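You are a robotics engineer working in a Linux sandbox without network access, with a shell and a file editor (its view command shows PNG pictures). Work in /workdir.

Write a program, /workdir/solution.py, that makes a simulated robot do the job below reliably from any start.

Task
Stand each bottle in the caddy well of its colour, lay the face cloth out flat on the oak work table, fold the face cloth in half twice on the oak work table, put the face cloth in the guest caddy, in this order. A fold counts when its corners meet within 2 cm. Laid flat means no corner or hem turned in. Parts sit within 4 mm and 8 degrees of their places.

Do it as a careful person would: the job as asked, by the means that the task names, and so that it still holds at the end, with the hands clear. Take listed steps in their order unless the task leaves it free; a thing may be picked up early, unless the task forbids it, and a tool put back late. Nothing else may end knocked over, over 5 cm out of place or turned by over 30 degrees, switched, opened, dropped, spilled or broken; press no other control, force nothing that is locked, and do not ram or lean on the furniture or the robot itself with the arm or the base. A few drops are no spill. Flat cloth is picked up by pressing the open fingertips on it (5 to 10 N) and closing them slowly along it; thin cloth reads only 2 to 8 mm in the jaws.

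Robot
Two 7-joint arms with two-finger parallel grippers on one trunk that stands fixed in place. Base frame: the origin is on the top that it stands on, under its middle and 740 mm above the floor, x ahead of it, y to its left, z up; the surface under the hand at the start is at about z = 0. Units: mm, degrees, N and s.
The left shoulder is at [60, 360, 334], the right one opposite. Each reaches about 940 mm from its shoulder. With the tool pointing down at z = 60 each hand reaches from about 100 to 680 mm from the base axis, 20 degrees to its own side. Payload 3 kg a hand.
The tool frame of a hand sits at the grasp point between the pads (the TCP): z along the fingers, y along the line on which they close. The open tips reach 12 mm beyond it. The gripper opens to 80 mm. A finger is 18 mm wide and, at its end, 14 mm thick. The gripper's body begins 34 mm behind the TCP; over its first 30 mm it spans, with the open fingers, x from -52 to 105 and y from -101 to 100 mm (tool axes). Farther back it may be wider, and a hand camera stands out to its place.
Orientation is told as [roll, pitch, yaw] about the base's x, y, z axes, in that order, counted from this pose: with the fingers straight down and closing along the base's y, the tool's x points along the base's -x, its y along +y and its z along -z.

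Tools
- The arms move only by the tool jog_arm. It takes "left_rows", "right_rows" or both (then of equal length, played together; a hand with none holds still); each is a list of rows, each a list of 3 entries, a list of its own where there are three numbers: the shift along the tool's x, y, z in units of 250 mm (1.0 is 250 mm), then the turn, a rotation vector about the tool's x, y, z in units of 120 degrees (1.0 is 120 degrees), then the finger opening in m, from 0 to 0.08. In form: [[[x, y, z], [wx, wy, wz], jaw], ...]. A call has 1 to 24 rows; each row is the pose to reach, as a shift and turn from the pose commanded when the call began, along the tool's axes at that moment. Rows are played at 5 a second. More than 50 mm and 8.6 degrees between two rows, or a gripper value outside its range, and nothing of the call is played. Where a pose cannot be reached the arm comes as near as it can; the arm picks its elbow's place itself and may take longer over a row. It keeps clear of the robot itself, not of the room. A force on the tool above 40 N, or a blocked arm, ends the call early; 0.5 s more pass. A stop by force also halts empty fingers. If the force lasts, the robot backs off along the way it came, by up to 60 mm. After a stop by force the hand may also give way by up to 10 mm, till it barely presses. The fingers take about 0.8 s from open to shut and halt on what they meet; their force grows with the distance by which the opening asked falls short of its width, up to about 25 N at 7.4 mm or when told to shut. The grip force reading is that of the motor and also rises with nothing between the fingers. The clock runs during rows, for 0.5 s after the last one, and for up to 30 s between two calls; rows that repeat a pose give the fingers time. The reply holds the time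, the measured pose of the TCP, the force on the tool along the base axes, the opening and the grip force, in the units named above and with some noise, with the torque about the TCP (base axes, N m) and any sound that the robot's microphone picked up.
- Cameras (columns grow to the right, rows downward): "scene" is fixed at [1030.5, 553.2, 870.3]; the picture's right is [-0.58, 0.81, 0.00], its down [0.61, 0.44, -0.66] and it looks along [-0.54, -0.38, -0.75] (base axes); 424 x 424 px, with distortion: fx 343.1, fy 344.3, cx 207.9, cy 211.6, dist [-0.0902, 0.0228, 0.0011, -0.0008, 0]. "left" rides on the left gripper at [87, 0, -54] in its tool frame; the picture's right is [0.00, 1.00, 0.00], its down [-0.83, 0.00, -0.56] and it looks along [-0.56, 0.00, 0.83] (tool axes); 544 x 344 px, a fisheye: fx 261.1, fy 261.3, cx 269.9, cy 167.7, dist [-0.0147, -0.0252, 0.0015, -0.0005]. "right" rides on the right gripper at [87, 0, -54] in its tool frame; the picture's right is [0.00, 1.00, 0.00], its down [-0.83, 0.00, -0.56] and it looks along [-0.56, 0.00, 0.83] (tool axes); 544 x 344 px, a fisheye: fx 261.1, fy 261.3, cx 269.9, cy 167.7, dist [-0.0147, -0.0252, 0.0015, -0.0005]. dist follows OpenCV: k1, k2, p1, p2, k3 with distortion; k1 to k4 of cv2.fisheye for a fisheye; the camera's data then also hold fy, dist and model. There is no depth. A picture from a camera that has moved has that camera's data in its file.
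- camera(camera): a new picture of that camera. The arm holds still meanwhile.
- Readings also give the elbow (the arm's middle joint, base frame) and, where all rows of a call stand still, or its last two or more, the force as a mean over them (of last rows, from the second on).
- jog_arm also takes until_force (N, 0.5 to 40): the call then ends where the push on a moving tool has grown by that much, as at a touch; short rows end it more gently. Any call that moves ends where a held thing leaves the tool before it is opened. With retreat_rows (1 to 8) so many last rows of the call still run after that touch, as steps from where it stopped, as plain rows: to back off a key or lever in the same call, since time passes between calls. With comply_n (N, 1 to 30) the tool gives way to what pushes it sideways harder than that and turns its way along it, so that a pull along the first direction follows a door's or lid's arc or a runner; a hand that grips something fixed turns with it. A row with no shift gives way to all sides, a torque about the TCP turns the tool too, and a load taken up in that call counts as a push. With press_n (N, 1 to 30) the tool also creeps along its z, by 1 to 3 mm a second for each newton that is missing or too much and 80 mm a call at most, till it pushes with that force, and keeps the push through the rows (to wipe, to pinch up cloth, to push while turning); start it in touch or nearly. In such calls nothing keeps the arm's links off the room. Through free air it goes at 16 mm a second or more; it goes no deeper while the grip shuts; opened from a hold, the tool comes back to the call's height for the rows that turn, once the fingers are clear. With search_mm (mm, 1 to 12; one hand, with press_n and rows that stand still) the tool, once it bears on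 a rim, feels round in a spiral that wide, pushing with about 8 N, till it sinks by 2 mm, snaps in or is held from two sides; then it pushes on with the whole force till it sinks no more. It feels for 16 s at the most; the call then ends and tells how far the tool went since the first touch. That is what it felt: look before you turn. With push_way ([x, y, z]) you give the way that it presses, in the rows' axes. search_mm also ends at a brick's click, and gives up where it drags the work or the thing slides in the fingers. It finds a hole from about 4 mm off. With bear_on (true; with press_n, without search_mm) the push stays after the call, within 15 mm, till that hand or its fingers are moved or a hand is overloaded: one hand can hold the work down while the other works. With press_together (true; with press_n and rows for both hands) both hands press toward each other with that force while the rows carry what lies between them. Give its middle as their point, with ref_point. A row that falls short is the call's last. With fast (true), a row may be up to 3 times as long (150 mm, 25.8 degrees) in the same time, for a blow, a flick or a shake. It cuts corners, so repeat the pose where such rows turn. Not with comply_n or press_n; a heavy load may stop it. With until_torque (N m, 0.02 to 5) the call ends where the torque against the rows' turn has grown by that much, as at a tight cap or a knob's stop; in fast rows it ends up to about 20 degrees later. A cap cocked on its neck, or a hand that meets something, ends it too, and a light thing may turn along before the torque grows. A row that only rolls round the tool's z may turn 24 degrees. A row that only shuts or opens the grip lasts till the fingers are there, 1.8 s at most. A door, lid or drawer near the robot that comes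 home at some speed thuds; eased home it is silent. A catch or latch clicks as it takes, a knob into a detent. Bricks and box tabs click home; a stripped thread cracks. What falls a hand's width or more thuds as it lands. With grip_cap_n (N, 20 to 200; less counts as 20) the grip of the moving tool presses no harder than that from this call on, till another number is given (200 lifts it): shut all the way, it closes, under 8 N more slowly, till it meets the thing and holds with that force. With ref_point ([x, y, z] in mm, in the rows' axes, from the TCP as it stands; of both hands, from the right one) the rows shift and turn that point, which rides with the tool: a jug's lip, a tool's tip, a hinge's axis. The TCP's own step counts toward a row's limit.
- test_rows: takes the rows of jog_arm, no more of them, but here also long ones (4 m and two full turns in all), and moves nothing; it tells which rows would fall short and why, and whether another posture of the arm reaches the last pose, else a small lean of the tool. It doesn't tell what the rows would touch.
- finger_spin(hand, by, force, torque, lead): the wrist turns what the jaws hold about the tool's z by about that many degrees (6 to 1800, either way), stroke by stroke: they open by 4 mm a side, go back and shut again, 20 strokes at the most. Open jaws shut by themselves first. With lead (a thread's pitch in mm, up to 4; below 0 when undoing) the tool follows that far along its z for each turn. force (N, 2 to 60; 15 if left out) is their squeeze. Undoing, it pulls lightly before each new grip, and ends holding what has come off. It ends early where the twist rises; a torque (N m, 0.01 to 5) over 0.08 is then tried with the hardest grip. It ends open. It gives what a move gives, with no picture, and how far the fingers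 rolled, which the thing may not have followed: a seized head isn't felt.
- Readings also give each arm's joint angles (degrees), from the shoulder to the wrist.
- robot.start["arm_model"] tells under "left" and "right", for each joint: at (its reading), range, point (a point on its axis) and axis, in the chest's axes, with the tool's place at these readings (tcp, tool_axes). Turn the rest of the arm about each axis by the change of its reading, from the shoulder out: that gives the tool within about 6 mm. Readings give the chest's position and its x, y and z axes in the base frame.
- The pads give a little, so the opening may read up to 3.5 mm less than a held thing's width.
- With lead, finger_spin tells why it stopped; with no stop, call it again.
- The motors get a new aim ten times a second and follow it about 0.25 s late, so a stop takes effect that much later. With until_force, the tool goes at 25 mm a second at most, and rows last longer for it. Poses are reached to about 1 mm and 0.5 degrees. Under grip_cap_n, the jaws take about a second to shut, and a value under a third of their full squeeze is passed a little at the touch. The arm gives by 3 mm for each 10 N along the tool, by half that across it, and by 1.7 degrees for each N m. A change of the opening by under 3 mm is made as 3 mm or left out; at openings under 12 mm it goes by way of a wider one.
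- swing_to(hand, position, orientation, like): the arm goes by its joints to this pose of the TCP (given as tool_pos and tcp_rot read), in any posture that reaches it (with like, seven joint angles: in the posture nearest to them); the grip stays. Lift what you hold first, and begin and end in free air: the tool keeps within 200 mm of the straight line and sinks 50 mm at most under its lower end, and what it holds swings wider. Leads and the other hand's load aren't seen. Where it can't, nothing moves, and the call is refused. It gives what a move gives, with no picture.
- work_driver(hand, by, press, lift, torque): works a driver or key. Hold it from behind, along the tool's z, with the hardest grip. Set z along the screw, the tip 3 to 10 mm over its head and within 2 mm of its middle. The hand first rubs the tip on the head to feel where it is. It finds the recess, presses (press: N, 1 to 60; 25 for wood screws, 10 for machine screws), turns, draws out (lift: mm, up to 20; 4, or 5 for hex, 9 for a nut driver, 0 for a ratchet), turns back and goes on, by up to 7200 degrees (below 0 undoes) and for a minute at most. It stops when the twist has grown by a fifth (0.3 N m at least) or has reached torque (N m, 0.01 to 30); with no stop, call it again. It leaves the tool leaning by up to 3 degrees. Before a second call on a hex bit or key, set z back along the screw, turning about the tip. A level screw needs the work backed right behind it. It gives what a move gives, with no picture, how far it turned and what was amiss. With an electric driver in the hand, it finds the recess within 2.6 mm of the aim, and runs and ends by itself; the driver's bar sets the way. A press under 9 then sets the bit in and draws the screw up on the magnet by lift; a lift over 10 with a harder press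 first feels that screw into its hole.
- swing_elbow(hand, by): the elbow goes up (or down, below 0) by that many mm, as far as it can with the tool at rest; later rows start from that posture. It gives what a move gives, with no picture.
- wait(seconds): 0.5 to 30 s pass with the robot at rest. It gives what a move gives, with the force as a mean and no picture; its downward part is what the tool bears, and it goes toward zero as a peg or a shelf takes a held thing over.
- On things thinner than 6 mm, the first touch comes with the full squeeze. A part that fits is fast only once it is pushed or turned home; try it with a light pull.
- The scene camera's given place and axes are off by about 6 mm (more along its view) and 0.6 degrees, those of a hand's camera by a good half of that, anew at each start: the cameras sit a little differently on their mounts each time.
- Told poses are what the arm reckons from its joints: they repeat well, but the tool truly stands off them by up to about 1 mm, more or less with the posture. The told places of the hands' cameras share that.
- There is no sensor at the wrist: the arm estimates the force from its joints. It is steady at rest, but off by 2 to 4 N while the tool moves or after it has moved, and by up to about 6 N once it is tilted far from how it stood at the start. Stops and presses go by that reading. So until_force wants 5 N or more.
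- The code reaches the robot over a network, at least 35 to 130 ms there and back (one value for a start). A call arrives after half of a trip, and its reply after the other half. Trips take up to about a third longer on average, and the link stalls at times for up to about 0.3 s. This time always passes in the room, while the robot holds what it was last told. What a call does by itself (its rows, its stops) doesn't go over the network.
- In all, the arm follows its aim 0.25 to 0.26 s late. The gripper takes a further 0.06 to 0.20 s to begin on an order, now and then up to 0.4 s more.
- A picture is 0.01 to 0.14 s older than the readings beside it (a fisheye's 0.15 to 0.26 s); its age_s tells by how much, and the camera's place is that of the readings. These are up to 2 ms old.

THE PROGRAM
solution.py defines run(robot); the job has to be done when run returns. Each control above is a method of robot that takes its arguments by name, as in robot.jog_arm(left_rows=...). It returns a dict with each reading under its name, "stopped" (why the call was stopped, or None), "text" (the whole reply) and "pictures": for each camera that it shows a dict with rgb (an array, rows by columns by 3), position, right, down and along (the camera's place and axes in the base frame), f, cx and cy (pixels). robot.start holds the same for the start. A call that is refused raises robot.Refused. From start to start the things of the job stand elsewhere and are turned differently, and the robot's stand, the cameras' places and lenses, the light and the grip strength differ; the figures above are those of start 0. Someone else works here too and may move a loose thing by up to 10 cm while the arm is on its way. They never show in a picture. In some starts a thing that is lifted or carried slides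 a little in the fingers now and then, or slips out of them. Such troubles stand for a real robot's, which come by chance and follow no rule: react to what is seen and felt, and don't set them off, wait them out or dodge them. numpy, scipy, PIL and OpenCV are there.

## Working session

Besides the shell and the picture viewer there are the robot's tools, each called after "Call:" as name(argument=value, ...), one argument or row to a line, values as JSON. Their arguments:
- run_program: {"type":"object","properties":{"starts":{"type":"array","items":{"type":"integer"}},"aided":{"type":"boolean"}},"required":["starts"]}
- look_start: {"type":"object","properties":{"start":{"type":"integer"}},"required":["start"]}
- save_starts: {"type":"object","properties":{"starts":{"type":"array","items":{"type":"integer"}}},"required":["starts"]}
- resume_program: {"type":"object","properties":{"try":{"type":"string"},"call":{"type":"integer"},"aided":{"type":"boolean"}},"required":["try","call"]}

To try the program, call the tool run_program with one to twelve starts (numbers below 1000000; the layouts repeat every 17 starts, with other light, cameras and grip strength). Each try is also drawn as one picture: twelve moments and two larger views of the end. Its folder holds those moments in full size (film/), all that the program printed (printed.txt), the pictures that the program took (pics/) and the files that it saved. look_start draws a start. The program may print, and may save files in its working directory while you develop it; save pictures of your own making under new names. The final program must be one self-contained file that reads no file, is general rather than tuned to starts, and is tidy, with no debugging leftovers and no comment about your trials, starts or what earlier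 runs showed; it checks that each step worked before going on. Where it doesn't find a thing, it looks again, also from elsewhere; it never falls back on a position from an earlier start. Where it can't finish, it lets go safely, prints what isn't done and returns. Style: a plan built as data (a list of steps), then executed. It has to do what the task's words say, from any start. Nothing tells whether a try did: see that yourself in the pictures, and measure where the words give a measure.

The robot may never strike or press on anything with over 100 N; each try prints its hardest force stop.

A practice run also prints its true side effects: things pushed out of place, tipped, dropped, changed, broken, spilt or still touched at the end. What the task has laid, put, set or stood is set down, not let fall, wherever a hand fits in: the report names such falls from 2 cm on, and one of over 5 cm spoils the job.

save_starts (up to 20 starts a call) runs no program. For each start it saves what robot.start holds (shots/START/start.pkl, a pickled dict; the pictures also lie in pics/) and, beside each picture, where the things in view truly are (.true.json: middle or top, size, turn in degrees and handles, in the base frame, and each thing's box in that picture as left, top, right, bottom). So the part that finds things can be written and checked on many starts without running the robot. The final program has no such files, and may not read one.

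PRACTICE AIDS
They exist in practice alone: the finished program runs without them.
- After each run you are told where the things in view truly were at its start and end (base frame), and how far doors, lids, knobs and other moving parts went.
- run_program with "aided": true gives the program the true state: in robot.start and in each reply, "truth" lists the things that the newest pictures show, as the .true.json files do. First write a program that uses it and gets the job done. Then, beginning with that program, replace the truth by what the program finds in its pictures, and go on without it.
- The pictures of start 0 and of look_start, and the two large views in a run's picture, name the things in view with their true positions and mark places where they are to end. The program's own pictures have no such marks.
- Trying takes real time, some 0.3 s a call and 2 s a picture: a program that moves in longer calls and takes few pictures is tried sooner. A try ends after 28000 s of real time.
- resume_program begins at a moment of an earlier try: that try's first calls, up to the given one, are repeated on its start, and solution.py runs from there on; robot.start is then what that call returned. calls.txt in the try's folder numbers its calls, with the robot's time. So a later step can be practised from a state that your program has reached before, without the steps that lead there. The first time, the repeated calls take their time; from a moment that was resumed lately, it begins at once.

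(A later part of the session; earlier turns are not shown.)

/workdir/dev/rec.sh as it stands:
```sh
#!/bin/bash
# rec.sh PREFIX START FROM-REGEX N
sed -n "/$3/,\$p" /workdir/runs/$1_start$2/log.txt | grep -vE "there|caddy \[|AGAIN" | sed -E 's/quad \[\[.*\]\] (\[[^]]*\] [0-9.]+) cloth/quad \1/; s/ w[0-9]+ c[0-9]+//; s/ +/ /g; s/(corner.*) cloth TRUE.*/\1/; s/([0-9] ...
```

Call:
run_program(
  starts=[324,325,326,327,328,329,330,331,332,333,334,335],
  aided=true,
)

```text
start 324: the program crashed; ended at 389 s after 181 calls; force stops 0; side effects: none; picture: runs/039_start324/film.png
truly, at the start (base frame, mm): after sun bottle middle [333.0, 292.0, 44.0], turned -104.0 degrees; bath foam bottle middle [408.0, 169.0, 44.0], turned -95.0 degrees; hand wash bottle middle [413.0, 289.0, 44.0], turned -86.0 degrees; bath salts bottle middle [328.0, 172.0, 37.0], turned -77.0 degrees; shampoo bottle middle [371.0, 231.0, 44.0], turned -68.0 degrees; face cloth middle [306.0, -154.0, 14.0], its own corners [[365.0, -41.0, 3.0], [281.0, 13.0, 3.0], [215.0, -264.0, 11.0], [313.0, -313.0, 35.0]], 41% lying open; oak work table top [303.0, -100.0, 0.0], turned -90.0 degrees; guest caddy top [291.0, -425.0, 5.0], turned -90.0 degrees; toiletries tray middle [371.0, 231.0, 6.0], turned -92.0 degrees
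truly, at the end (base frame, mm): after sun bottle middle [447.0, -337.0, 44.0], turned -104.0 degrees; bath foam bottle middle [446.0, -382.0, 44.0], turned -96.0 degrees; hand wash bottle middle [446.0, -425.0, 44.0], turned -86.0 degrees; bath salts bottle middle [446.0, -470.0, 37.0], turned -78.0 degrees; shampoo bottle middle [446.0, -513.0, 44.0], turned -68.0 degrees; face cloth middle [519.0, -71.0, 4.0], its own corners [[683.0, -210.0, 3.0], [656.0, 85.0, 8.0], [356.0, 61.0, 4.0], [425.0, -223.0, 3.0]], 100% lying open; oak work table top [303.0, -100.0, 0.0], turned -90.0 degrees; guest caddy top [291.0, -425.0, 5.0], turned -90.0 degrees; case ring middle [587.0, -140.0, -170.0], turned -90.0 degrees; guest caddy middle [328.0, -425.0, 14.0], turned -90.0 degrees; yellow t-shirt middle [591.0, -471.0, 32.0], its own corners (two of the hem, then the upper outer ends) [[512.0, -475.0, 1.0], [584.0, -467.0, 1.0], [640.0, -569.0, 1.0], [536.0, -394.0, 1.0]], the middle of its top edge [675.0, -493.0, 5.0], 20% lying open; clock case tray middle [503.0, -190.0, -180.0], turned -90.0 degrees; toiletries tray middle [371.0, 231.0, 6.0], turned -92.0 degrees
lay the cloth out flat: it slipped out of the fingers
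lay the cloth out flat: the fingers closed on nothing
Traceback (most recent call last):
  File "solution.py", line 1460, in run
    step.action()
    ~~~~~~~~~~~^^
  File "solution.py", line 1359, in spread
    if self.hem_tries > 6 or not any(self.draw_out_by_hem(hem) or self.slide_hem_to_hands(hem) for hem in hems):
                                 ~~~^^^^^^^^^^^^^^^^^^^^^^^^^^^^^^^^^^^^^^^^^^^^^^^^^^^^^^^^^^^^^^^^^^^^^^^^^^^
  File "solution.py", line 1359, in <genexpr>
    if self.hem_tries > 6 or not any(self.draw_out_by_hem(hem) or self.slide_hem_to_hands(hem) for hem in hems):
                                                                  ~~~~~~~~~~~~~~~~~~~~~~~^^^^^
  File "solution.py", line 1333, in slide_hem_to_hands
    return self.slide((hem[0] + hem[-1]) / 2 + inset * inward, bearing(inward), np.array([x, self.work_y]), 180.0 * (inward[0] < -0.3))
           ~~~~~~~~~~^^^^^^^^^^^^^^^^^^^^^^^^^^^^^^^^^^^^^^^^^^^^^^^^^^^^^^^^^^^^^^^^^^^^^^^^^^^^^^^^^^^^^^^^^^^^^^^^^^^^^^^^^^^^^^^^^^
  File "solution.py", line 1283, in slide
    self.come_down({hand: start}, 80, 30)
    ~~~~~~~~~~~~~~^^^^^^^^^^^^^^^^^^^^^^^
  File "solution.py", line 1238, in come_down
    if not self.outline.still_there(rig.look(watcher), goals[watcher][:2]):
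           ~~~~~~~~~~~~~~~~~~~~~~~~^^^^^^^^^^^^^^^^^^^^^^^^^^^^^^^^^^^^^^^
  File "solution.py", line 661, in still_there
    seen = (view.at(view.clear, inner) > 0.9) & (view.at(view.clear, outer) > 0.9)
            ~~~~~~~^^^^^^^^^^^^^^^^^^^
  File "solution.py", line 208, in at
    return sample(image, self.project(points))
  File "solution.py", line 138, in sample
    values = cv2.remap(image, rows[..., 0], rows[..., 1], cv2.INTER_LINEAR)
cv2.error: OpenCV(4.12.0) /io/opencv/modules/imgproc/src/imgwarp.cpp:1703: error: (-215:Assertion failed) !_map1.empty() in function 'remap'

start 325: the program crashed; ended at 800 s after 346 calls; force stops 0; side effects: none; picture: runs/039_start325/film.png
truly, at the start (base frame, mm): after sun bottle middle [377.0, 324.0, 44.0], turned -103.0 degrees; bath foam bottle middle [455.0, 202.0, 44.0], turned -94.0 degrees; hand wash bottle middle [481.0, 394.0, 39.0], turned -160.0 degrees; bath salts bottle middle [375.0, 204.0, 37.0], turned -76.0 degrees; shampoo bottle middle [416.0, 263.0, 44.0], turned -67.0 degrees; face cloth middle [364.0, -104.0, 14.0], its own corners [[428.0, 6.0, 3.0], [347.0, 65.0, 3.0], [267.0, -209.0, 11.0], [363.0, -264.0, 36.0]], 42% lying open; oak work table top [353.0, -50.0, 0.0], turned -90.0 degrees; guest caddy top [340.0, -375.0, 5.0], turned -90.0 degrees; yellow t-shirt middle [641.0, -421.0, 32.0], its own corners (two of the hem, then the upper outer ends) [[562.0, -426.0, 1.0], [634.0, -417.0, 1.0], [690.0, -519.0, 1.0], [586.0, -344.0, 1.0]], the middle of its top edge [725.0, -443.0, 5.0], 20% lying open; toiletries tray middle [416.0, 263.0, 6.0], turned -91.0 degrees; guest caddy middle [378.0, -375.0, 14.0], turned -90.0 degrees
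truly, at the end (base frame, mm): after sun bottle middle [495.0, -287.0, 44.0], turned -103.0 degrees; bath foam bottle middle [496.0, -331.0, 44.0], turned -94.0 degrees; hand wash bottle middle [496.0, -374.0, 44.0], turned 164.0 degrees; bath salts bottle middle [496.0, -420.0, 37.0], turned -76.0 degrees; shampoo bottle middle [496.0, -463.0, 44.0], turned -66.0 degrees; face cloth middle [505.0, -45.0, 5.0], its own corners [[358.0, 102.0, 4.0], [642.0, 98.0, 3.0], [589.0, -112.0, 5.0], [369.0, -192.0, 3.0]], 86% lying open; oak work table top [353.0, -50.0, 0.0], turned -90.0 degrees; guest caddy top [340.0, -375.0, 5.0], turned -90.0 degrees; guest caddy middle [378.0, -375.0, 14.0], turned -90.0 degrees; toiletries tray middle [431.0, 248.0, 6.0], turned -90.0 degrees; yellow t-shirt middle [641.0, -421.0, 32.0], its own corners (two of the hem, then the upper outer ends) [[562.0, -426.0, 1.0], [634.0, -417.0, 1.0], [690.0, -519.0, 1.0], [586.0, -344.0, 1.0]], the middle of its top edge [725.0, -443.0, 5.0], 20% lying open
lay the cloth out flat: it slipped out of the fingers
lay the cloth out flat: the fingers closed on nothing
lay the cloth out flat: a hand was stopped on its way
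lay the cloth out flat: a hand was stopped on its way
lay the cloth out flat: it slipped out of the fingers
lay the cloth out flat: the fingers closed on nothing
Traceback (most recent call last):
  File "solution.py", line 1460, in run
    step.action()
    ~~~~~~~~~~~^^
  File "solution.py", line 1359, in spread
    if self.hem_tries > 6 or not any(self.draw_out_by_hem(hem) or self.slide_hem_to_hands(hem) for hem in hems):
                                 ~~~^^^^^^^^^^^^^^^^^^^^^^^^^^^^^^^^^^^^^^^^^^^^^^^^^^^^^^^^^^^^^^^^^^^^^^^^^^^
  File "solution.py", line 1359, in <genexpr>
    if self.hem_tries > 6 or not any(self.draw_out_by_hem(hem) or self.slide_hem_to_hands(hem) for hem in hems):
                                                                  ~~~~~~~~~~~~~~~~~~~~~~~^^^^^
  File "solution.py", line 1333, in slide_hem_to_hands
    return self.slide((hem[0] + hem[-1]) / 2 + inset * inward, bearing(inward), np.array([x, self.work_y]), 180.0 * (inward[0] < -0.3))
           ~~~~~~~~~~^^^^^^^^^^^^^^^^^^^^^^^^^^^^^^^^^^^^^^^^^^^^^^^^^^^^^^^^^^^^^^^^^^^^^^^^^^^^^^^^^^^^^^^^^^^^^^^^^^^^^^^^^^^^^^^^^^
  File "solution.py", line 1283, in slide
    self.come_down({hand: start}, 80, 30)
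    ~~~~~~~~~~~~~~^^^^^^^^^^^^^^^^^^^^^^^
  File "solution.py", line 1238, in come_down
    if not self.outline.still_there(rig.look(watcher), goals[watcher][:2]):
           ~~~~~~~~~~~~~~~~~~~~~~~~^^^^^^^^^^^^^^^^^^^^^^^^^^^^^^^^^^^^^^^
  File "solution.py", line 661, in still_there
    seen = (view.at(view.clear, inner) > 0.9) & (view.at(view.clear, outer) > 0.9)
            ~~~~~~~^^^^^^^^^^^^^^^^^^^
  File "solution.py", line 208, in at
    return sample(image, self.project(points))
  File "solution.py", line 138, in sample
    values = cv2.remap(image, rows[..., 0], rows[..., 1], cv2.INTER_LINEAR)
cv2.error: OpenCV(4.12.0) /io/opencv/modules/imgproc/src/imgwarp.cpp:1703: error: (-215:Assertion failed) !_map1.empty() in function 'remap'

start 326: the program ran to its end; ended at 473 s after 230 calls; force stops 0; side effects: none; picture: runs/039_start326/film.png
truly, at the start (base frame, mm): after sun bottle middle [311.0, 320.0, 44.0], turned -100.0 degrees; bath foam bottle middle [396.0, 203.0, 44.0], turned -91.0 degrees; hand wash bottle middle [405.0, 411.0, 39.0], turned -153.0 degrees; bath salts bottle middle [316.0, 200.0, 37.0], turned -73.0 degrees; shampoo bottle middle [354.0, 262.0, 44.0], turned -64.0 degrees; face cloth middle [315.0, -39.0, 12.0], its own corners [[377.0, 72.0, 3.0], [297.0, 131.0, 3.0], [218.0, -146.0, 10.0], [332.0, -209.0, 3.0]], 42% lying open; oak work table top [303.0, -50.0, 0.0], turned -90.0 degrees; guest caddy top [290.0, -375.0, 5.0], turned -90.0 degrees; toiletries tray middle [354.0, 262.0, 6.0], turned -88.0 degrees
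truly, at the end (base frame, mm): after sun bottle middle [445.0, -287.0, 44.0], turned -100.0 degrees; bath foam bottle middle [447.0, -331.0, 44.0], turned -90.0 degrees; hand wash bottle middle [446.0, -375.0, 44.0], turned 167.0 degrees; bath salts bottle middle [446.0, -419.0, 37.0], turned -73.0 degrees; shampoo bottle middle [446.0, -463.0, 44.0], turned -64.0 degrees; face cloth middle [294.0, -382.0, 18.0], its own corners [[220.0, -311.0, 8.0], [235.0, -315.0, 8.0], [223.0, -316.0, 27.0], [224.0, -304.0, 21.0]], 28% lying open; oak work table top [303.0, -50.0, 0.0], turned -90.0 degrees; guest caddy top [290.0, -375.0, 5.0], turned -90.0 degrees; guest caddy middle [328.0, -375.0, 14.0], turned -90.0 degrees; yellow t-shirt middle [591.0, -421.0, 32.0], its own corners (two of the hem, then the upper outer ends) [[512.0, -426.0, 1.0], [584.0, -417.0, 1.0], [640.0, -519.0, 1.0], [536.0, -344.0, 1.0]], the middle of its top edge [675.0, -443.0, 5.0], 20% lying open
fold the cloth in half: it slipped out of the fingers
The job is done.

start 327: the program crashed; ended at 742 s after 308 calls; force stops 0; side effects: none; picture: runs/039_start327/film.png
truly, at the start (base frame, mm): after sun bottle middle [363.0, 275.0, 44.0], turned -102.0 degrees; bath foam bottle middle [443.0, 155.0, 44.0], turned -93.0 degrees; hand wash bottle middle [462.0, 367.0, 39.0], turned -19.0 degrees; bath salts bottle middle [363.0, 155.0, 37.0], turned -75.0 degrees; shampoo bottle middle [403.0, 215.0, 44.0], turned -66.0 degrees; face cloth middle [411.0, -97.0, 12.0], its own corners [[455.0, 22.0, 3.0], [367.0, 68.0, 3.0], [332.0, -218.0, 10.0], [455.0, -262.0, 3.0]], 43% lying open; oak work table top [353.0, -100.0, 0.0], turned -90.0 degrees; guest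 caddy top [341.0, -425.0, 5.0], turned -90.0 degrees; toiletries tray middle [403.0, 215.0, 6.0], turned -90.0 degrees; yellow t-shirt middle [641.0, -471.0, 32.0], its own corners (two of the hem, then the upper outer ends) [[562.0, -475.0, 1.0], [634.0, -467.0, 1.0], [690.0, -569.0, 1.0], [586.0, -394.0, 1.0]], the middle of its top edge [725.0, -493.0, 5.0], 20% lying open; guest caddy middle [378.0, -425.0, 14.0], turned -90.0 degrees
truly, at the end (base frame, mm): after sun bottle middle [497.0, -338.0, 44.0], turned -102.0 degrees; bath foam bottle middle [496.0, -381.0, 44.0], turned -93.0 degrees; hand wash bottle middle [497.0, -424.0, 44.0], turned -56.0 degrees; bath salts bottle middle [496.0, -469.0, 37.0], turned -79.0 degrees; shampoo bottle middle [497.0, -513.0, 44.0], turned -66.0 degrees; face cloth middle [505.0, -112.0, 5.0], its own corners [[360.0, 44.0, 3.0], [658.0, 24.0, 3.0], [558.0, -142.0, 3.0], [352.0, -252.0, 3.0]], 90% lying open; oak work table top [353.0, -100.0, 0.0], turned -90.0 degrees; guest caddy top [341.0, -425.0, 5.0], turned -90.0 degrees; guest caddy middle [378.0, -425.0, 14.0], turned -90.0 degrees; yellow t-shirt middle [641.0, -471.0, 32.0], its own corners (two of the hem, then the upper outer ends) [[562.0, -475.0, 1.0], [634.0, -467.0, 1.0], [690.0, -569.0, 1.0], [586.0, -394.0, 1.0]], the middle of its top edge [725.0, -493.0, 5.0], 20% lying open; toiletries tray middle [403.0, 215.0, 6.0], turned -90.0 degrees
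fold it in half again: it slipped out of the fingers
lay the cloth out flat: the fingers closed on nothing
Traceback (most recent call last):
  File "solution.py", line 1460, in run
    step.action()
    ~~~~~~~~~~~^^
  File "solution.py", line 1359, in spread
    if self.hem_tries > 6 or not any(self.draw_out_by_hem(hem) or self.slide_hem_to_hands(hem) for hem in hems):
                                 ~~~^^^^^^^^^^^^^^^^^^^^^^^^^^^^^^^^^^^^^^^^^^^^^^^^^^^^^^^^^^^^^^^^^^^^^^^^^^^
  File "solution.py", line 1359, in <genexpr>
    if self.hem_tries > 6 or not any(self.draw_out_by_hem(hem) or self.slide_hem_to_hands(hem) for hem in hems):
                                                                  ~~~~~~~~~~~~~~~~~~~~~~~^^^^^
  File "solution.py", line 1333, in slide_hem_to_hands
    return self.slide((hem[0] + hem[-1]) / 2 + inset * inward, bearing(inward), np.array([x, self.work_y]), 180.0 * (inward[0] < -0.3))
           ~~~~~~~~~~^^^^^^^^^^^^^^^^^^^^^^^^^^^^^^^^^^^^^^^^^^^^^^^^^^^^^^^^^^^^^^^^^^^^^^^^^^^^^^^^^^^^^^^^^^^^^^^^^^^^^^^^^^^^^^^^^^
  File "solution.py", line 1283, in slide
    self.come_down({hand: start}, 80, 30)
    ~~~~~~~~~~~~~~^^^^^^^^^^^^^^^^^^^^^^^
  File "solution.py", line 1238, in come_down
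    if not self.outline.still_there(rig.look(watcher), goals[watcher][:2]):
           ~~~~~~~~~~~~~~~~~~~~~~~~^^^^^^^^^^^^^^^^^^^^^^^^^^^^^^^^^^^^^^^
  File "solution.py", line 661, in still_there
    seen = (view.at(view.clear, inner) > 0.9) & (view.at(view.clear, outer) > 0.9)
            ~~~~~~~^^^^^^^^^^^^^^^^^^^
  File "solution.py", line 208, in at
    return sample(image, self.project(points))
  File "solution.py", line 138, in sample
    values = cv2.remap(image, rows[..., 0], rows[..., 1], cv2.INTER_LINEAR)
cv2.error: OpenCV(4.12.0) /io/opencv/modules/imgproc/src/imgwarp.cpp:1703: error: (-215:Assertion failed) !_map1.empty() in function 'remap'

start 328: the program crashed; ended at 818 s after 354 calls; force stops 1, the hardest at 40 N; side effects: none; picture: runs/039_start328/film.png
truly, at the start (base frame, mm): after sun bottle middle [370.0, 324.0, 44.0], turned -102.0 degrees; bath foam bottle middle [451.0, 205.0, 44.0], turned -93.0 degrees; hand wash bottle middle [440.0, 419.0, 39.0], turned 127.0 degrees; bath salts bottle middle [371.0, 204.0, 37.0], turned -75.0 degrees; shampoo bottle middle [411.0, 265.0, 44.0], turned -66.0 degrees; face cloth middle [344.0, -18.0, 12.0], its own corners [[411.0, 89.0, 3.0], [333.0, 152.0, 3.0], [242.0, -121.0, 10.0], [354.0, -189.0, 3.0]], 43% lying open; oak work table top [353.0, -50.0, 0.0], turned -90.0 degrees; guest caddy top [341.0, -375.0, 5.0], turned -90.0 degrees; toiletries tray middle [411.0, 265.0, 6.0], turned -90.0 degrees; guest caddy middle [378.0, -375.0, 14.0], turned -90.0 degrees
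truly, at the end (base frame, mm): after sun bottle middle [491.0, -290.0, 44.0], turned -100.0 degrees; bath foam bottle middle [493.0, -335.0, 44.0], turned -92.0 degrees; hand wash bottle middle [493.0, -378.0, 44.0], turned 87.0 degrees; bath salts bottle middle [495.0, -423.0, 37.0], turned -73.0 degrees; shampoo bottle middle [496.0, -466.0, 44.0], turned -64.0 degrees; face cloth middle [512.0, 32.0, 7.0], its own corners [[585.0, 47.0, 3.0], [361.0, 153.0, 13.0], [363.0, -92.0, 5.0], [660.0, -103.0, 16.0]], 83% lying open; oak work table top [353.0, -50.0, 0.0], turned -90.0 degrees; guest caddy top [338.0, -383.0, 5.0], turned -89.0 degrees; toiletries tray middle [400.0, 272.0, 6.0], turned -93.0 degrees; clock case tray middle [553.0, -140.0, -180.0], turned -90.0 degrees; guest caddy middle [376.0, -382.0, 14.0], turned -89.0 degrees
lay the cloth out flat: the fingers closed on nothing
put it in the caddy: it slipped out of the fingers
lay the cloth out flat: the fingers closed on nothing
lay the cloth out flat: a hand was stopped on its way
Traceback (most recent call last):
  File "solution.py", line 1460, in run
    step.action()
    ~~~~~~~~~~~^^
  File "solution.py", line 1359, in spread
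    if self.hem_tries > 6 or not any(self.draw_out_by_hem(hem) or self.slide_hem_to_hands(hem) for hem in hems):
                                 ~~~^^^^^^^^^^^^^^^^^^^^^^^^^^^^^^^^^^^^^^^^^^^^^^^^^^^^^^^^^^^^^^^^^^^^^^^^^^^
  File "solution.py", line 1359, in <genexpr>
    if self.hem_tries > 6 or not any(self.draw_out_by_hem(hem) or self.slide_hem_to_hands(hem) for hem in hems):
                                                                  ~~~~~~~~~~~~~~~~~~~~~~~^^^^^
  File "solution.py", line 1333, in slide_hem_to_hands
    return self.slide((hem[0] + hem[-1]) / 2 + inset * inward, bearing(inward), np.array([x, self.work_y]), 180.0 * (inward[0] < -0.3))
           ~~~~~~~~~~^^^^^^^^^^^^^^^^^^^^^^^^^^^^^^^^^^^^^^^^^^^^^^^^^^^^^^^^^^^^^^^^^^^^^^^^^^^^^^^^^^^^^^^^^^^^^^^^^^^^^^^^^^^^^^^^^^
  File "solution.py", line 1283, in slide
    self.come_down({hand: start}, 80, 30)
    ~~~~~~~~~~~~~~^^^^^^^^^^^^^^^^^^^^^^^
  File "solution.py", line 1238, in come_down
    if not self.outline.still_there(rig.look(watcher), goals[watcher][:2]):
           ~~~~~~~~~~~~~~~~~~~~~~~~^^^^^^^^^^^^^^^^^^^^^^^^^^^^^^^^^^^^^^^
  File "solution.py", line 661, in still_there
    seen = (view.at(view.clear, inner) > 0.9) & (view.at(view.clear, outer) > 0.9)
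            ~~~~~~~^^^^^^^^^^^^^^^^^^^
  File "solution.py", line 208, in at
    return sample(image, self.project(points))
  File "solution.py", line 138, in sample
    values = cv2.remap(image, rows[..., 0], rows[..., 1], cv2.INTER_LINEAR)
cv2.error: OpenCV(4.12.0) /io/opencv/modules/imgproc/src/imgwarp.cpp:1703: error: (-215:Assertion failed) !_map1.empty() in function 'remap'

start 329: the program ran to its end; ended at 679 s after 316 calls; force stops 0; side effects: none; picture: runs/039_start329/film.png
truly, at the start (base frame, mm): after sun bottle middle [363.0, 325.0, 44.0], turned -102.0 degrees; bath foam bottle middle [443.0, 205.0, 44.0], turned -93.0 degrees; hand wash bottle middle [492.0, 422.0, 39.0], turned -167.0 degrees; bath salts bottle middle [363.0, 205.0, 37.0], turned -75.0 degrees; shampoo bottle middle [403.0, 265.0, 44.0], turned -66.0 degrees; face cloth middle [376.0, -90.0, 12.0], its own corners [[428.0, 26.0, 3.0], [343.0, 77.0, 3.0], [289.0, -205.0, 10.0], [402.0, -256.0, 6.0]], 42% lying open; oak work table top [353.0, -50.0, 0.0], turned -90.0 degrees; guest caddy top [340.0, -375.0, 5.0], turned -90.0 degrees; toiletries tray middle [403.0, 265.0, 6.0], turned -90.0 degrees
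truly, at the end (base frame, mm): after sun bottle middle [495.0, -287.0, 44.0], turned -102.0 degrees; bath foam bottle middle [496.0, -332.0, 44.0], turned -93.0 degrees; hand wash bottle middle [496.0, -375.0, 44.0], turned -129.0 degrees; bath salts bottle middle [496.0, -419.0, 37.0], turned -75.0 degrees; shampoo bottle middle [496.0, -464.0, 44.0], turned -66.0 degrees; face cloth middle [345.0, -372.0, 20.0], its own corners [[271.0, -301.0, 13.0], [278.0, -300.0, 8.0], [268.0, -316.0, 27.0], [281.0, -303.0, 19.0]], 25% lying open; oak work table top [353.0, -50.0, 0.0], turned -90.0 degrees; guest caddy top [340.0, -375.0, 5.0], turned -90.0 degrees; guest caddy middle [378.0, -375.0, 14.0], turned -90.0 degrees; yellow t-shirt middle [641.0, -421.0, 32.0], its own corners (two of the hem, then the upper outer ends) [[562.0, -426.0, 1.0], [634.0, -417.0, 1.0], [690.0, -519.0, 1.0], [586.0, -344.0, 1.0]], the middle of its top edge [725.0, -443.0, 5.0], 20% lying open
stand bottle 5 of 5 in its well: it slipped out of the fingers
The job is done.

start 330: the program ran to its end; ended at 451 s after 213 calls; force stops 0; side effects: none; picture: runs/039_start330/film.png
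truly, at the start (base frame, mm): after sun bottle middle [313.0, 275.0, 44.0], turned -102.0 degrees; bath foam bottle middle [393.0, 155.0, 44.0], turned -93.0 degrees; hand wash bottle middle [385.0, 368.0, 39.0], turned 127.0 degrees; bath salts bottle middle [313.0, 155.0, 37.0], turned -75.0 degrees; shampoo bottle middle [353.0, 215.0, 44.0], turned -66.0 degrees; face cloth middle [338.0, -141.0, 12.0], its own corners [[389.0, -24.0, 3.0], [303.0, 26.0, 3.0], [252.0, -257.0, 10.0], [365.0, -306.0, 6.0]], 42% lying open; oak work table top [303.0, -100.0, 0.0], turned -90.0 degrees; guest caddy top [290.0, -425.0, 5.0], turned -90.0 degrees; toiletries tray middle [353.0, 215.0, 6.0], turned -90.0 degrees; yellow t-shirt middle [591.0, -471.0, 32.0], its own corners (two of the hem, then the upper outer ends) [[512.0, -475.0, 1.0], [584.0, -467.0, 1.0], [640.0, -569.0, 1.0], [536.0, -394.0, 1.0]], the middle of its top edge [675.0, -493.0, 5.0], 20% lying open
truly, at the end (base frame, mm): after sun bottle middle [446.0, -337.0, 44.0], turned -102.0 degrees; bath foam bottle middle [446.0, -381.0, 44.0], turned -93.0 degrees; hand wash bottle middle [447.0, -424.0, 44.0], turned 93.0 degrees; bath salts bottle middle [446.0, -469.0, 37.0], turned -75.0 degrees; shampoo bottle middle [446.0, -513.0, 44.0], turned -66.0 degrees; face cloth middle [290.0, -429.0, 18.0], its own corners [[215.0, -361.0, 13.0], [222.0, -362.0, 8.0], [208.0, -372.0, 26.0], [214.0, -358.0, 19.0]], 27% lying open; oak work table top [303.0, -100.0, 0.0], turned -90.0 degrees; guest caddy top [291.0, -425.0, 5.0], turned -90.0 degrees; guest caddy middle [328.0, -425.0, 14.0], turned -90.0 degrees; yellow t-shirt middle [591.0, -471.0, 32.0], its own corners (two of the hem, then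 the upper outer ends) [[512.0, -475.0, 1.0], [584.0, -467.0, 1.0], [640.0, -569.0, 1.0], [536.0, -394.0, 1.0]], the middle of its top edge [675.0, -493.0, 5.0], 20% lying open
lay the cloth out flat: it slipped out of the fingers
The job is done.

start 331: the program crashed; ended at 541 s after 228 calls; force stops 0; side effects: none; picture: runs/039_start331/film.png
truly, at the start (base frame, mm): after sun bottle middle [381.0, 283.0, 44.0], turned -106.0 degrees; bath foam bottle middle [452.0, 158.0, 44.0], turned -97.0 degrees; hand wash bottle middle [438.0, 283.0, 44.0], turned 102.0 degrees; bath salts bottle middle [373.0, 164.0, 37.0], turned -79.0 degrees; shampoo bottle middle [417.0, 221.0, 44.0], turned -70.0 degrees; face cloth middle [378.0, -87.0, 12.0], its own corners [[429.0, 29.0, 3.0], [344.0, 80.0, 4.0], [292.0, -203.0, 10.0], [412.0, -254.0, 3.0]], 43% lying open; oak work table top [353.0, -100.0, 0.0], turned -90.0 degrees; guest caddy top [340.0, -425.0, 5.0], turned -90.0 degrees; toiletries tray middle [417.0, 221.0, 6.0], turned -94.0 degrees; guest caddy middle [378.0, -425.0, 14.0], turned -90.0 degrees; yellow t-shirt middle [641.0, -471.0, 32.0], its own corners (two of the hem, then the upper outer ends) [[562.0, -476.0, 1.0], [634.0, -467.0, 1.0], [690.0, -569.0, 1.0], [586.0, -394.0, 1.0]], the middle of its top edge [725.0, -493.0, 5.0], 20% lying open
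truly, at the end (base frame, mm): after sun bottle middle [496.0, -338.0, 44.0], turned -66.0 degrees; bath foam bottle middle [496.0, -380.0, 44.0], turned -98.0 degrees; hand wash bottle middle [496.0, -425.0, 44.0], turned 102.0 degrees; bath salts bottle middle [496.0, -470.0, 37.0], turned -80.0 degrees; shampoo bottle middle [497.0, -513.0, 44.0], turned -70.0 degrees; face cloth middle [513.0, -105.0, 5.0], its own corners [[362.0, 49.0, 3.0], [662.0, 36.0, 6.0], [605.0, -141.0, 3.0], [366.0, -249.0, 3.0]], 93% lying open; oak work table top [353.0, -100.0, 0.0], turned -90.0 degrees; guest caddy top [340.0, -425.0, 5.0], turned -90.0 degrees; guest caddy middle [378.0, -425.0, 14.0], turned -90.0 degrees; yellow t-shirt middle [641.0, -471.0, 32.0], its own corners (two of the hem, then the upper outer ends) [[562.0, -476.0, 1.0], [634.0, -467.0, 1.0], [690.0, -569.0, 1.0], [586.0, -394.0, 1.0]], the middle of its top edge [725.0, -493.0, 5.0], 20% lying open; toiletries tray middle [417.0, 221.0, 6.0], turned -94.0 degrees
lay the cloth out flat: it slipped out of the fingers
Traceback (most recent call last):
  File "solution.py", line 1460, in run
    step.action()
    ~~~~~~~~~~~^^
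  File "solution.py", line 1359, in spread
    if self.hem_tries > 6 or not any(self.draw_out_by_hem(hem) or self.slide_hem_to_hands(hem) for hem in hems):
                                 ~~~^^^^^^^^^^^^^^^^^^^^^^^^^^^^^^^^^^^^^^^^^^^^^^^^^^^^^^^^^^^^^^^^^^^^^^^^^^^
  File "solution.py", line 1359, in <genexpr>
    if self.hem_tries > 6 or not any(self.draw_out_by_hem(hem) or self.slide_hem_to_hands(hem) for hem in hems):
                                                                  ~~~~~~~~~~~~~~~~~~~~~~~^^^^^
  File "solution.py", line 1333, in slide_hem_to_hands
    return self.slide((hem[0] + hem[-1]) / 2 + inset * inward, bearing(inward), np.array([x, self.work_y]), 180.0 * (inward[0] < -0.3))
           ~~~~~~~~~~^^^^^^^^^^^^^^^^^^^^^^^^^^^^^^^^^^^^^^^^^^^^^^^^^^^^^^^^^^^^^^^^^^^^^^^^^^^^^^^^^^^^^^^^^^^^^^^^^^^^^^^^^^^^^^^^^^
  File "solution.py", line 1283, in slide
    self.come_down({hand: start}, 80, 30)
    ~~~~~~~~~~~~~~^^^^^^^^^^^^^^^^^^^^^^^
  File "solution.py", line 1238, in come_down
    if not self.outline.still_there(rig.look(watcher), goals[watcher][:2]):
           ~~~~~~~~~~~~~~~~~~~~~~~~^^^^^^^^^^^^^^^^^^^^^^^^^^^^^^^^^^^^^^^
  File "solution.py", line 661, in still_there
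    seen = (view.at(view.clear, inner) > 0.9) & (view.at(view.clear, outer) > 0.9)
            ~~~~~~~^^^^^^^^^^^^^^^^^^^
  File "solution.py", line 208, in at
    return sample(image, self.project(points))
  File "solution.py", line 138, in sample
    values = cv2.remap(image, rows[..., 0], rows[..., 1], cv2.INTER_LINEAR)
cv2.error: OpenCV(4.12.0) /io/opencv/modules/imgproc/src/imgwarp.cpp:1703: error: (-215:Assertion failed) !_map1.empty() in function 'remap'

start 332: the program ran to its end; ended at 467 s after 216 calls; force stops 0; side effects: none; picture: runs/039_start332/film.png
truly, at the start (base frame, mm): after sun bottle middle [313.0, 275.0, 44.0], turned -102.0 degrees; bath foam bottle middle [393.0, 155.0, 44.0], turned -93.0 degrees; hand wash bottle middle [454.0, 292.0, 39.0], turned 46.0 degrees; bath salts bottle middle [313.0, 155.0, 37.0], turned -75.0 degrees; shampoo bottle middle [353.0, 215.0, 44.0], turned -66.0 degrees; face cloth middle [322.0, -113.0, 12.0], its own corners [[381.0, -1.0, 3.0], [299.0, 55.0, 4.0], [228.0, -224.0, 10.0], [344.0, -283.0, 3.0]], 43% lying open; oak work table top [303.0, -100.0, 0.0], turned -90.0 degrees; guest caddy top [290.0, -425.0, 5.0], turned -90.0 degrees; toiletries tray middle [353.0, 215.0, 6.0], turned -90.0 degrees
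truly, at the end (base frame, mm): after sun bottle middle [445.0, -337.0, 44.0], turned -101.0 degrees; bath foam bottle middle [446.0, -381.0, 44.0], turned -93.0 degrees; hand wash bottle middle [446.0, -425.0, 44.0], turned 47.0 degrees; bath salts bottle middle [446.0, -469.0, 37.0], turned -75.0 degrees; shampoo bottle middle [446.0, -512.0, 44.0], turned -66.0 degrees; face cloth middle [296.0, -425.0, 18.0], its own corners [[226.0, -348.0, 15.0], [231.0, -354.0, 9.0], [223.0, -361.0, 26.0], [226.0, -354.0, 22.0]], 26% lying open; oak work table top [303.0, -100.0, 0.0], turned -90.0 degrees; guest caddy top [290.0, -425.0, 5.0], turned -90.0 degrees; guest caddy middle [328.0, -425.0, 14.0], turned -90.0 degrees; yellow t-shirt middle [591.0, -471.0, 32.0], its own corners (two of the hem, then the upper outer ends) [[512.0, -476.0, 1.0], [584.0, -467.0, 1.0], [640.0, -569.0, 1.0], [536.0, -394.0, 1.0]], the middle of its top edge [675.0, -493.0, 5.0], 20% lying open
fold the cloth in half: it slipped out of the fingers
The job is done.

start 333: the program ran to its end; ended at 674 s after 298 calls; force stops 0; side effects: none; picture: runs/039_start333/film.png
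truly, at the start (base frame, mm): after sun bottle middle [320.0, 273.0, 44.0], turned -98.0 degrees; bath foam bottle middle [408.0, 158.0, 44.0], turned -89.0 degrees; hand wash bottle middle [403.0, 367.0, 39.0], turned -107.0 degrees; bath salts bottle middle [328.0, 153.0, 37.0], turned -71.0 degrees; shampoo bottle middle [364.0, 216.0, 44.0], turned -62.0 degrees; face cloth middle [323.0, -108.0, 12.0], its own corners [[375.0, 8.0, 3.0], [290.0, 60.0, 3.0], [236.0, -223.0, 10.0], [356.0, -275.0, 3.0]], 43% lying open; oak work table top [303.0, -100.0, 0.0], turned -90.0 degrees; guest caddy top [291.0, -425.0, 5.0], turned -90.0 degrees; toiletries tray middle [364.0, 216.0, 6.0], turned -86.0 degrees; yellow t-shirt middle [591.0, -471.0, 32.0], its own corners (two of the hem, then the upper outer ends) [[512.0, -475.0, 1.0], [584.0, -467.0, 1.0], [640.0, -569.0, 1.0], [536.0, -394.0, 1.0]], the middle of its top edge [675.0, -493.0, 5.0], 20% lying open; guest caddy middle [328.0, -425.0, 14.0], turned -90.0 degrees
truly, at the end (base frame, mm): after sun bottle middle [448.0, -337.0, 44.0], turned -99.0 degrees; bath foam bottle middle [446.0, -380.0, 44.0], turned -90.0 degrees; hand wash bottle middle [447.0, -425.0, 44.0], turned -140.0 degrees; bath salts bottle middle [447.0, -469.0, 37.0], turned -71.0 degrees; shampoo bottle middle [447.0, -514.0, 44.0], turned -62.0 degrees; face cloth middle [292.0, -423.0, 18.0], its own corners [[223.0, -354.0, 8.0], [226.0, -353.0, 32.0], [226.0, -345.0, 19.0], [223.0, -352.0, 14.0]], 26% lying open; oak work table top [303.0, -100.0, 0.0], turned -90.0 degrees; guest caddy top [291.0, -424.0, 5.0], turned -90.0 degrees; guest caddy middle [328.0, -424.0, 14.0], turned -90.0 degrees; yellow t-shirt middle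 [591.0, -471.0, 32.0], its own corners (two of the hem, then the upper outer ends) [[512.0, -475.0, 1.0], [584.0, -467.0, 1.0], [640.0, -569.0, 1.0], [536.0, -394.0, 1.0]], the middle of its top edge [675.0, -493.0, 5.0], 20% lying open
fold it in half again: it slipped out of the fingers
lay the cloth out flat: the fingers closed on nothing
The job is done.

start 334: the program ran to its end; ended at 431 s after 213 calls; force stops 0; side effects: none; picture: runs/039_start334/film.png
truly, at the start (base frame, mm): after sun bottle middle [313.0, 375.0, 44.0], turned -102.0 degrees; bath foam bottle middle [393.0, 255.0, 44.0], turned -93.0 degrees; hand wash bottle middle [382.0, 469.0, 39.0], turned 18.0 degrees; bath salts bottle middle [313.0, 255.0, 37.0], turned -75.0 degrees; shampoo bottle middle [353.0, 315.0, 44.0], turned -66.0 degrees; face cloth middle [311.0, -40.0, 12.0], its own corners [[367.0, 74.0, 3.0], [284.0, 128.0, 3.0], [222.0, -153.0, 10.0], [330.0, -206.0, 8.0]], 42% lying open; oak work table top [303.0, 0.0, 0.0], turned -90.0 degrees; guest caddy top [290.0, -325.0, 5.0], turned -90.0 degrees; toiletries tray middle [353.0, 315.0, 6.0], turned -90.0 degrees; case ring middle [587.0, -40.0, -170.0], turned -90.0 degrees
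truly, at the end (base frame, mm): after sun bottle middle [447.0, -237.0, 44.0], turned -137.0 degrees; bath foam bottle middle [446.0, -282.0, 44.0], turned -93.0 degrees; hand wash bottle middle [447.0, -325.0, 44.0], turned -34.0 degrees; bath salts bottle middle [446.0, -370.0, 37.0], turned -75.0 degrees; shampoo bottle middle [447.0, -413.0, 44.0], turned -65.0 degrees; face cloth middle [290.0, -318.0, 19.0], its own corners [[225.0, -242.0, 8.0], [235.0, -238.0, 14.0], [232.0, -236.0, 19.0], [227.0, -252.0, 26.0]], 25% lying open; oak work table top [303.0, 0.0, 0.0], turned -90.0 degrees; guest caddy top [290.0, -325.0, 5.0], turned -90.0 degrees; yellow t-shirt middle [591.0, -371.0, 32.0], its own corners (two of the hem, then the upper outer ends) [[512.0, -376.0, 1.0], [584.0, -367.0, 1.0], [640.0, -469.0, 1.0], [536.0, -294.0, 1.0]], the middle of its top edge [675.0, -393.0, 5.0], 20% lying open; guest caddy middle [328.0, -325.0, 14.0], turned -90.0 degrees; toiletries tray middle [353.0, 315.0, 6.0], turned -90.0 degrees
put it in the caddy: it slipped out of the fingers
The job is done.

start 335: the program ran to its end; ended at 656 s after 304 calls; force stops 0; side effects: none; picture: runs/039_start335/film.png
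truly, at the start (base frame, mm): after sun bottle middle [325.0, 279.0, 44.0], turned -111.0 degrees; bath foam bottle middle [385.0, 148.0, 44.0], turned -102.0 degrees; hand wash bottle middle [438.0, 372.0, 39.0], turned 166.0 degrees; bath salts bottle middle [306.0, 161.0, 37.0], turned -84.0 degrees; shampoo bottle middle [355.0, 213.0, 44.0], turned -75.0 degrees; face cloth middle [327.0, -117.0, 12.0], its own corners [[385.0, -5.0, 3.0], [303.0, 51.0, 3.0], [234.0, -228.0, 10.0], [350.0, -286.0, 3.0]], 43% lying open; oak work table top [303.0, -100.0, 0.0], turned -90.0 degrees; guest caddy top [291.0, -425.0, 5.0], turned -90.0 degrees; yellow t-shirt middle [591.0, -471.0, 32.0], its own corners (two of the hem, then the upper outer ends) [[512.0, -475.0, 1.0], [584.0, -467.0, 1.0], [640.0, -569.0, 1.0], [536.0, -394.0, 1.0]], the middle of its top edge [675.0, -493.0, 5.0], 20% lying open; toiletries tray middle [355.0, 213.0, 6.0], turned -99.0 degrees
truly, at the end (base frame, mm): after sun bottle middle [446.0, -337.0, 44.0], turned -111.0 degrees; bath foam bottle middle [445.0, -381.0, 44.0], turned -102.0 degrees; hand wash bottle middle [446.0, -424.0, 44.0], turned 133.0 degrees; bath salts bottle middle [445.0, -469.0, 37.0], turned -84.0 degrees; shampoo bottle middle [446.0, -513.0, 44.0], turned -75.0 degrees; face cloth middle [301.0, -422.0, 18.0], its own corners [[254.0, -317.0, 12.0], [257.0, -333.0, 27.0], [244.0, -352.0, 8.0], [242.0, -347.0, 16.0]], 27% lying open; oak work table top [303.0, -100.0, 0.0], turned -90.0 degrees; guest caddy top [290.0, -425.0, 5.0], turned -90.0 degrees; guest caddy middle [328.0, -425.0, 14.0], turned -90.0 degrees; yellow t-shirt middle [591.0, -471.0, 32.0], its own corners (two of the hem, then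 the upper outer ends) [[512.0, -475.0, 1.0], [584.0, -467.0, 1.0], [640.0, -569.0, 1.0], [536.0, -394.0, 1.0]], the middle of its top edge [675.0, -493.0, 5.0], 20% lying open
The job is done.
```

```bash
cd /workdir; for s in 325 328; do echo "=== $s"; dev/rec.sh 039 $s FAULT 48 165 | grep -v "^.*FOLD2\|^.*FOLD1"; done
```

```text
=== 325
[253s p27] FAULT ('lay_out',2, ('left',),0.9) cloth TRUE [[410,-72,6], [415,-57,57], [395,-165,313], [358,-194,24]] top 314.0 open 0.14
[253s p27] SETBACK lay the cloth out flat it slipped out of the fingers 
[281s p29] quad [159 98 195.9 126] 46 TRUE [[395,-70,3], [422,-27,3], [450,-136,12], [345,-191,35]] top 61.0 open 0.23
[281s p29] corner left [456 -21] -60 45
[297s p30] nip [(20.2,6.5)] 
[321s p31] quad [357 186 353 191] 123 TRUE [[515,-122,16], [699,113,4], [647,-90,3], [382,-46,8]] top 38.0 open 0.48
[321s p31] hem [646 138] [381 -45] 2.0 True 
[321s p31] slide left [542 5 20. 0. 0. -55.2 ] [420. -15 20. 0. 0. -0. ] 
[344s p33] quad [201 346 168 334] 102 TRUE [[499,-126,8], [482,158,4], [564,-36,3], [348,-162,3]] top 35.0 open 0.47
[344s p33] hem [425 144] [ 349 -163] 0.0 True 
[364s p34] nip [(17.6,6.8), (16.9,5.5)] 
[386s p35] quad [218 381 189 376] 113 TRUE [[489,-75,3], [609,179,5], [644,47,3], [664,-198,3]] top 36.0 open 0.54
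[386s p35] hem [455 -64] [ 672 -192] 2.0 True 
[386s p35] slide left [637 -5 20. 0. 0. 59] [500. -15 20. 0. 0. -0. ] 
[410s p37] quad [226 336 172 331.9 ] 99 TRUE [[408,-41,3], [605,145,4], [557,15,3], [515,-178,3]] top 44.0 open 0.44
[410s p37] corner left [604 142] -34 45
[426s p38] nip [(15.3,4.0)] 
[451s p39] quad [310 276 318.4 286] 114 TRUE [[490,62,3], [657,131,3], [635,-38,3], [403,-184,3]] top 34.0 open 0.63
[451s p39] hem [ 405 -182] [632 -38] 0.0 True 
[451s p39] slide left [460 -17 20. 0. 0. 122] [500. -15 20. 0. 0. 180. ] 
[481s p41] quad [247 285 241 255] 122 TRUE [[461,56,3], [604,178,3], [647,11,3], [544,-187,4]] top 43.0 open 0.57
[481s p41] hem [603 176] [406 55] 2.0 True 
[481s p41] slide left [577 -2 20. 0. 0. -58] [500. -15 20. 0. 0. 0. ] 
[505s p43] quad [174 353 193 358] 98 TRUE [[406,15,3], [503,162,3], [530,65,3], [563,-197,3]] top 47.0 open 0.55
[505s p43] hem [503 160] [354 -7] 2.0 True 
[525s p44] nip [(24.5,0.0), (18.8,6.8)] 
[525s p44] SETBACK lay the cloth out flat the fingers closed on nothing 
[540s p45] quad [175 324 198 349] 95 TRUE [[409,15,3], [513,152,4], [530,65,3], [548,-199,3]] top 46.0 open 0.56
[540s p45] hem [ 547 -196] [557 4] 2.0 False 
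[540s p45] slide left [450 -90 20. 0. 0. 177] [500. -15 20. 0. 0. 180. ] 
[569s p47] quad [269 241 218 187] 109 TRUE [[406,19,5], [512,153,3], [548,116,3], [576,-149,3]] top 47.0 open 0.51
[569s p47] hem [370 0] [ 575 -147] 2.0 True 
[569s p47] slide left [538 17.8 20. 0. 0. 54] [500. -15 20. 0. 0. 0. ] 
[578s p48] ! ['left hand out of reach, row 1 (row 1: joint 1,7 at its end (1 is at the shoulder); short by 31.0 mm and 1.0 degrees)'] 
[578s p48] SETBACK lay the cloth out flat a hand was stopped on its way 
[587s p49] quad [269 241 211 189] 110 TRUE [[406,19,5], [512,153,3], [548,116,3], [576,-149,3]] top 47.0 open 0.51
[587s p49] hem [370 0] [ 575 -147] 2.0 True 
[587s p49] slide left [539 18 20. 0. 0. 54] [500. -15 20. 0. 0. 0. ] 
[596s p50] ! ['left hand out of reach, row 1 (row 1: joint 1,7 at its end (1 is at the shoulder); short by 31.0 mm and 1.0 degrees)'] 
[596s p50] SETBACK lay the cloth out flat a hand was stopped on its way 
[605s p51] quad [270 241 210 190] 110.4 TRUE [[406,19,5], [512,153,3], [548,116,3], [576,-149,3]] top 47.0 open 0.51
[605s p51] corner right [ 575 -146] 9 45
[614s p52] nip [(17.4,2.2)] 
[636s p53] quad [390 171 332 151] 85 TRUE [[519,-11,3], [342,-106,5], [511,1,6], [625,121,3]] top 27.0 open 0.62
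[636s p53] corner right [ 344.5 -104] 123 45
[654s p54] nip [(15.4,6.0)] 
[676s p55] quad [292.1 313 292 306] 97 TRUE [[526,26,3], [666,142,3], [586,-10,3], [384,-166,3]] top 26.0 open 0.77
[676s p55] hem [671 -53] [666 140] 2.0 True 
=== 328
[471s p44] FAULT ('stow',1, ('right',),0.6) cloth TRUE [[270,-223,7], [277,-222,3], [272,-223,32], [273,-214,18]] top 51.0 open 0.25
[471s p44] SETBACK put it in the caddy it slipped out of the fingers 
[478s p46] quad [148 157 152 137] 9 TRUE [[270,-223,7], [277,-222,3], [272,-223,32], [273,-214,18]] top 51.0 open 0.25
[478s p46] STOWED [ 7. 1. -4.] [ 2. 0. 25.] [ 3. 9. 11.] 9 | True [ 5 90] mid [ 0. 90.] bay [341.0,-375.0] top 51.0 
[483s p48] quad [149.8 156.1 153 138] 9 TRUE [[270,-223,7], [277,-222,3], [272,-223,32], [273,-214,18]] top 51.0 open 0.25
[484s p49] quad [149 155.5 153 139] 10 TRUE [[270,-223,7], [277,-222,3], [272,-223,32], [273,-214,18]] top 51.0 open 0.25
[486s p50] quad [152 157 154 141] 10 TRUE [[270,-223,7], [277,-222,3], [272,-223,32], [273,-214,18]] top 51.0 open 0.25
[487s p51] quad [153 159 157 142] 9 TRUE [[270,-223,7], [277,-222,3], [272,-223,32], [273,-214,18]] top 51.0 open 0.25
[487s p51] corner left [ 424 -207] -38 45
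[503s p52] nip [(36.8,0.0)] 
[503s p52] SETBACK lay the cloth out flat the fingers closed on nothing 
[515s p53] quad [155 144 157 142.7 ] 11 TRUE [[264,-231,7], [271,-232,3], [269,-229,28], [267,-223,16]] top 52.0 open 0.25
[515s p53] corner left [ 261 -362] -46 -45
[532s p54] nip [(29.6,7.6)] 
[560s p55] quad [154 158.9 161 145] 13 TRUE [[511,-156,3], [569,-147,3], [524,-169,16], [511,-162,11]] top 37.0 open 0.27
[560s p55] corner left [673 -26] -52 45
[577s p56] nip [(26.4,6.9)] 
[603s p57] quad [174 151 145 163] 4 TRUE [[492,-5,4], [606,36,3], [520,1,14], [499,12,11]] top 29.0 open 0.28
[603s p57] corner left [494 -2] -51 -45
[619s p58] nip [(22.4,2.0)] 
[646s p59] quad [262.2 252 186 338] 90 TRUE [[488,-43,9], [344,133,13], [501,-32,3], [639,-159,11]] top 29.0 open 0.67
[646s p59] corner left [345 133] -140 -45
[668s p60] nip [(15.9,5.9)] 
[698s p61] quad [302 205 417 235. ] 80 TRUE [[525,-7,3], [652,-156,14], [507,1,3], [336,116,13]] top 28.0 open 0.71
[698s p61] hem [364 -13] [ 506 -149] 4.0 True 
[703s p61] ! ['left hand out of reach, row 19 (row 19: the arm would meet the other arm; short by 19.0 mm and 1.0 degrees)'] 
[703s p61] SETBACK lay the cloth out flat a hand was stopped on its way 
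[714s p62] quad [303 205 416 234] 81 TRUE [[525,-7,3], [652,-156,14], [507,1,3], [336,116,13]] top 28.0 open 0.71
[714s p62] corner left [337 116] -124 -45
[739s p63] nip [(16.3,2.6)] 
[768s p64] quad [305 300 303 302] 98 TRUE [[556,-22,3], [357,132,15], [503,-64,3], [655,-160,13]] top 26.0 open 0.77
[768s p64] hem [ 656 -159] [638 32] 3.0 True 
[789s p65] nip [(16.1,6.3), (15.9,4.6)] 
[814s p66] quad [298 307 155 248] 95 TRUE [[585,47,3], [361,153,13], [363,-92,5], [660,-103,16]] top 29.0 open 0.83
[814s p66] hem [365 -88] [ 662 -102] 0.0 True 
[814s p66] slide right [520 33 20. 0. 0. 87] [500. -16 20. 0. 0. 0. ] 
```

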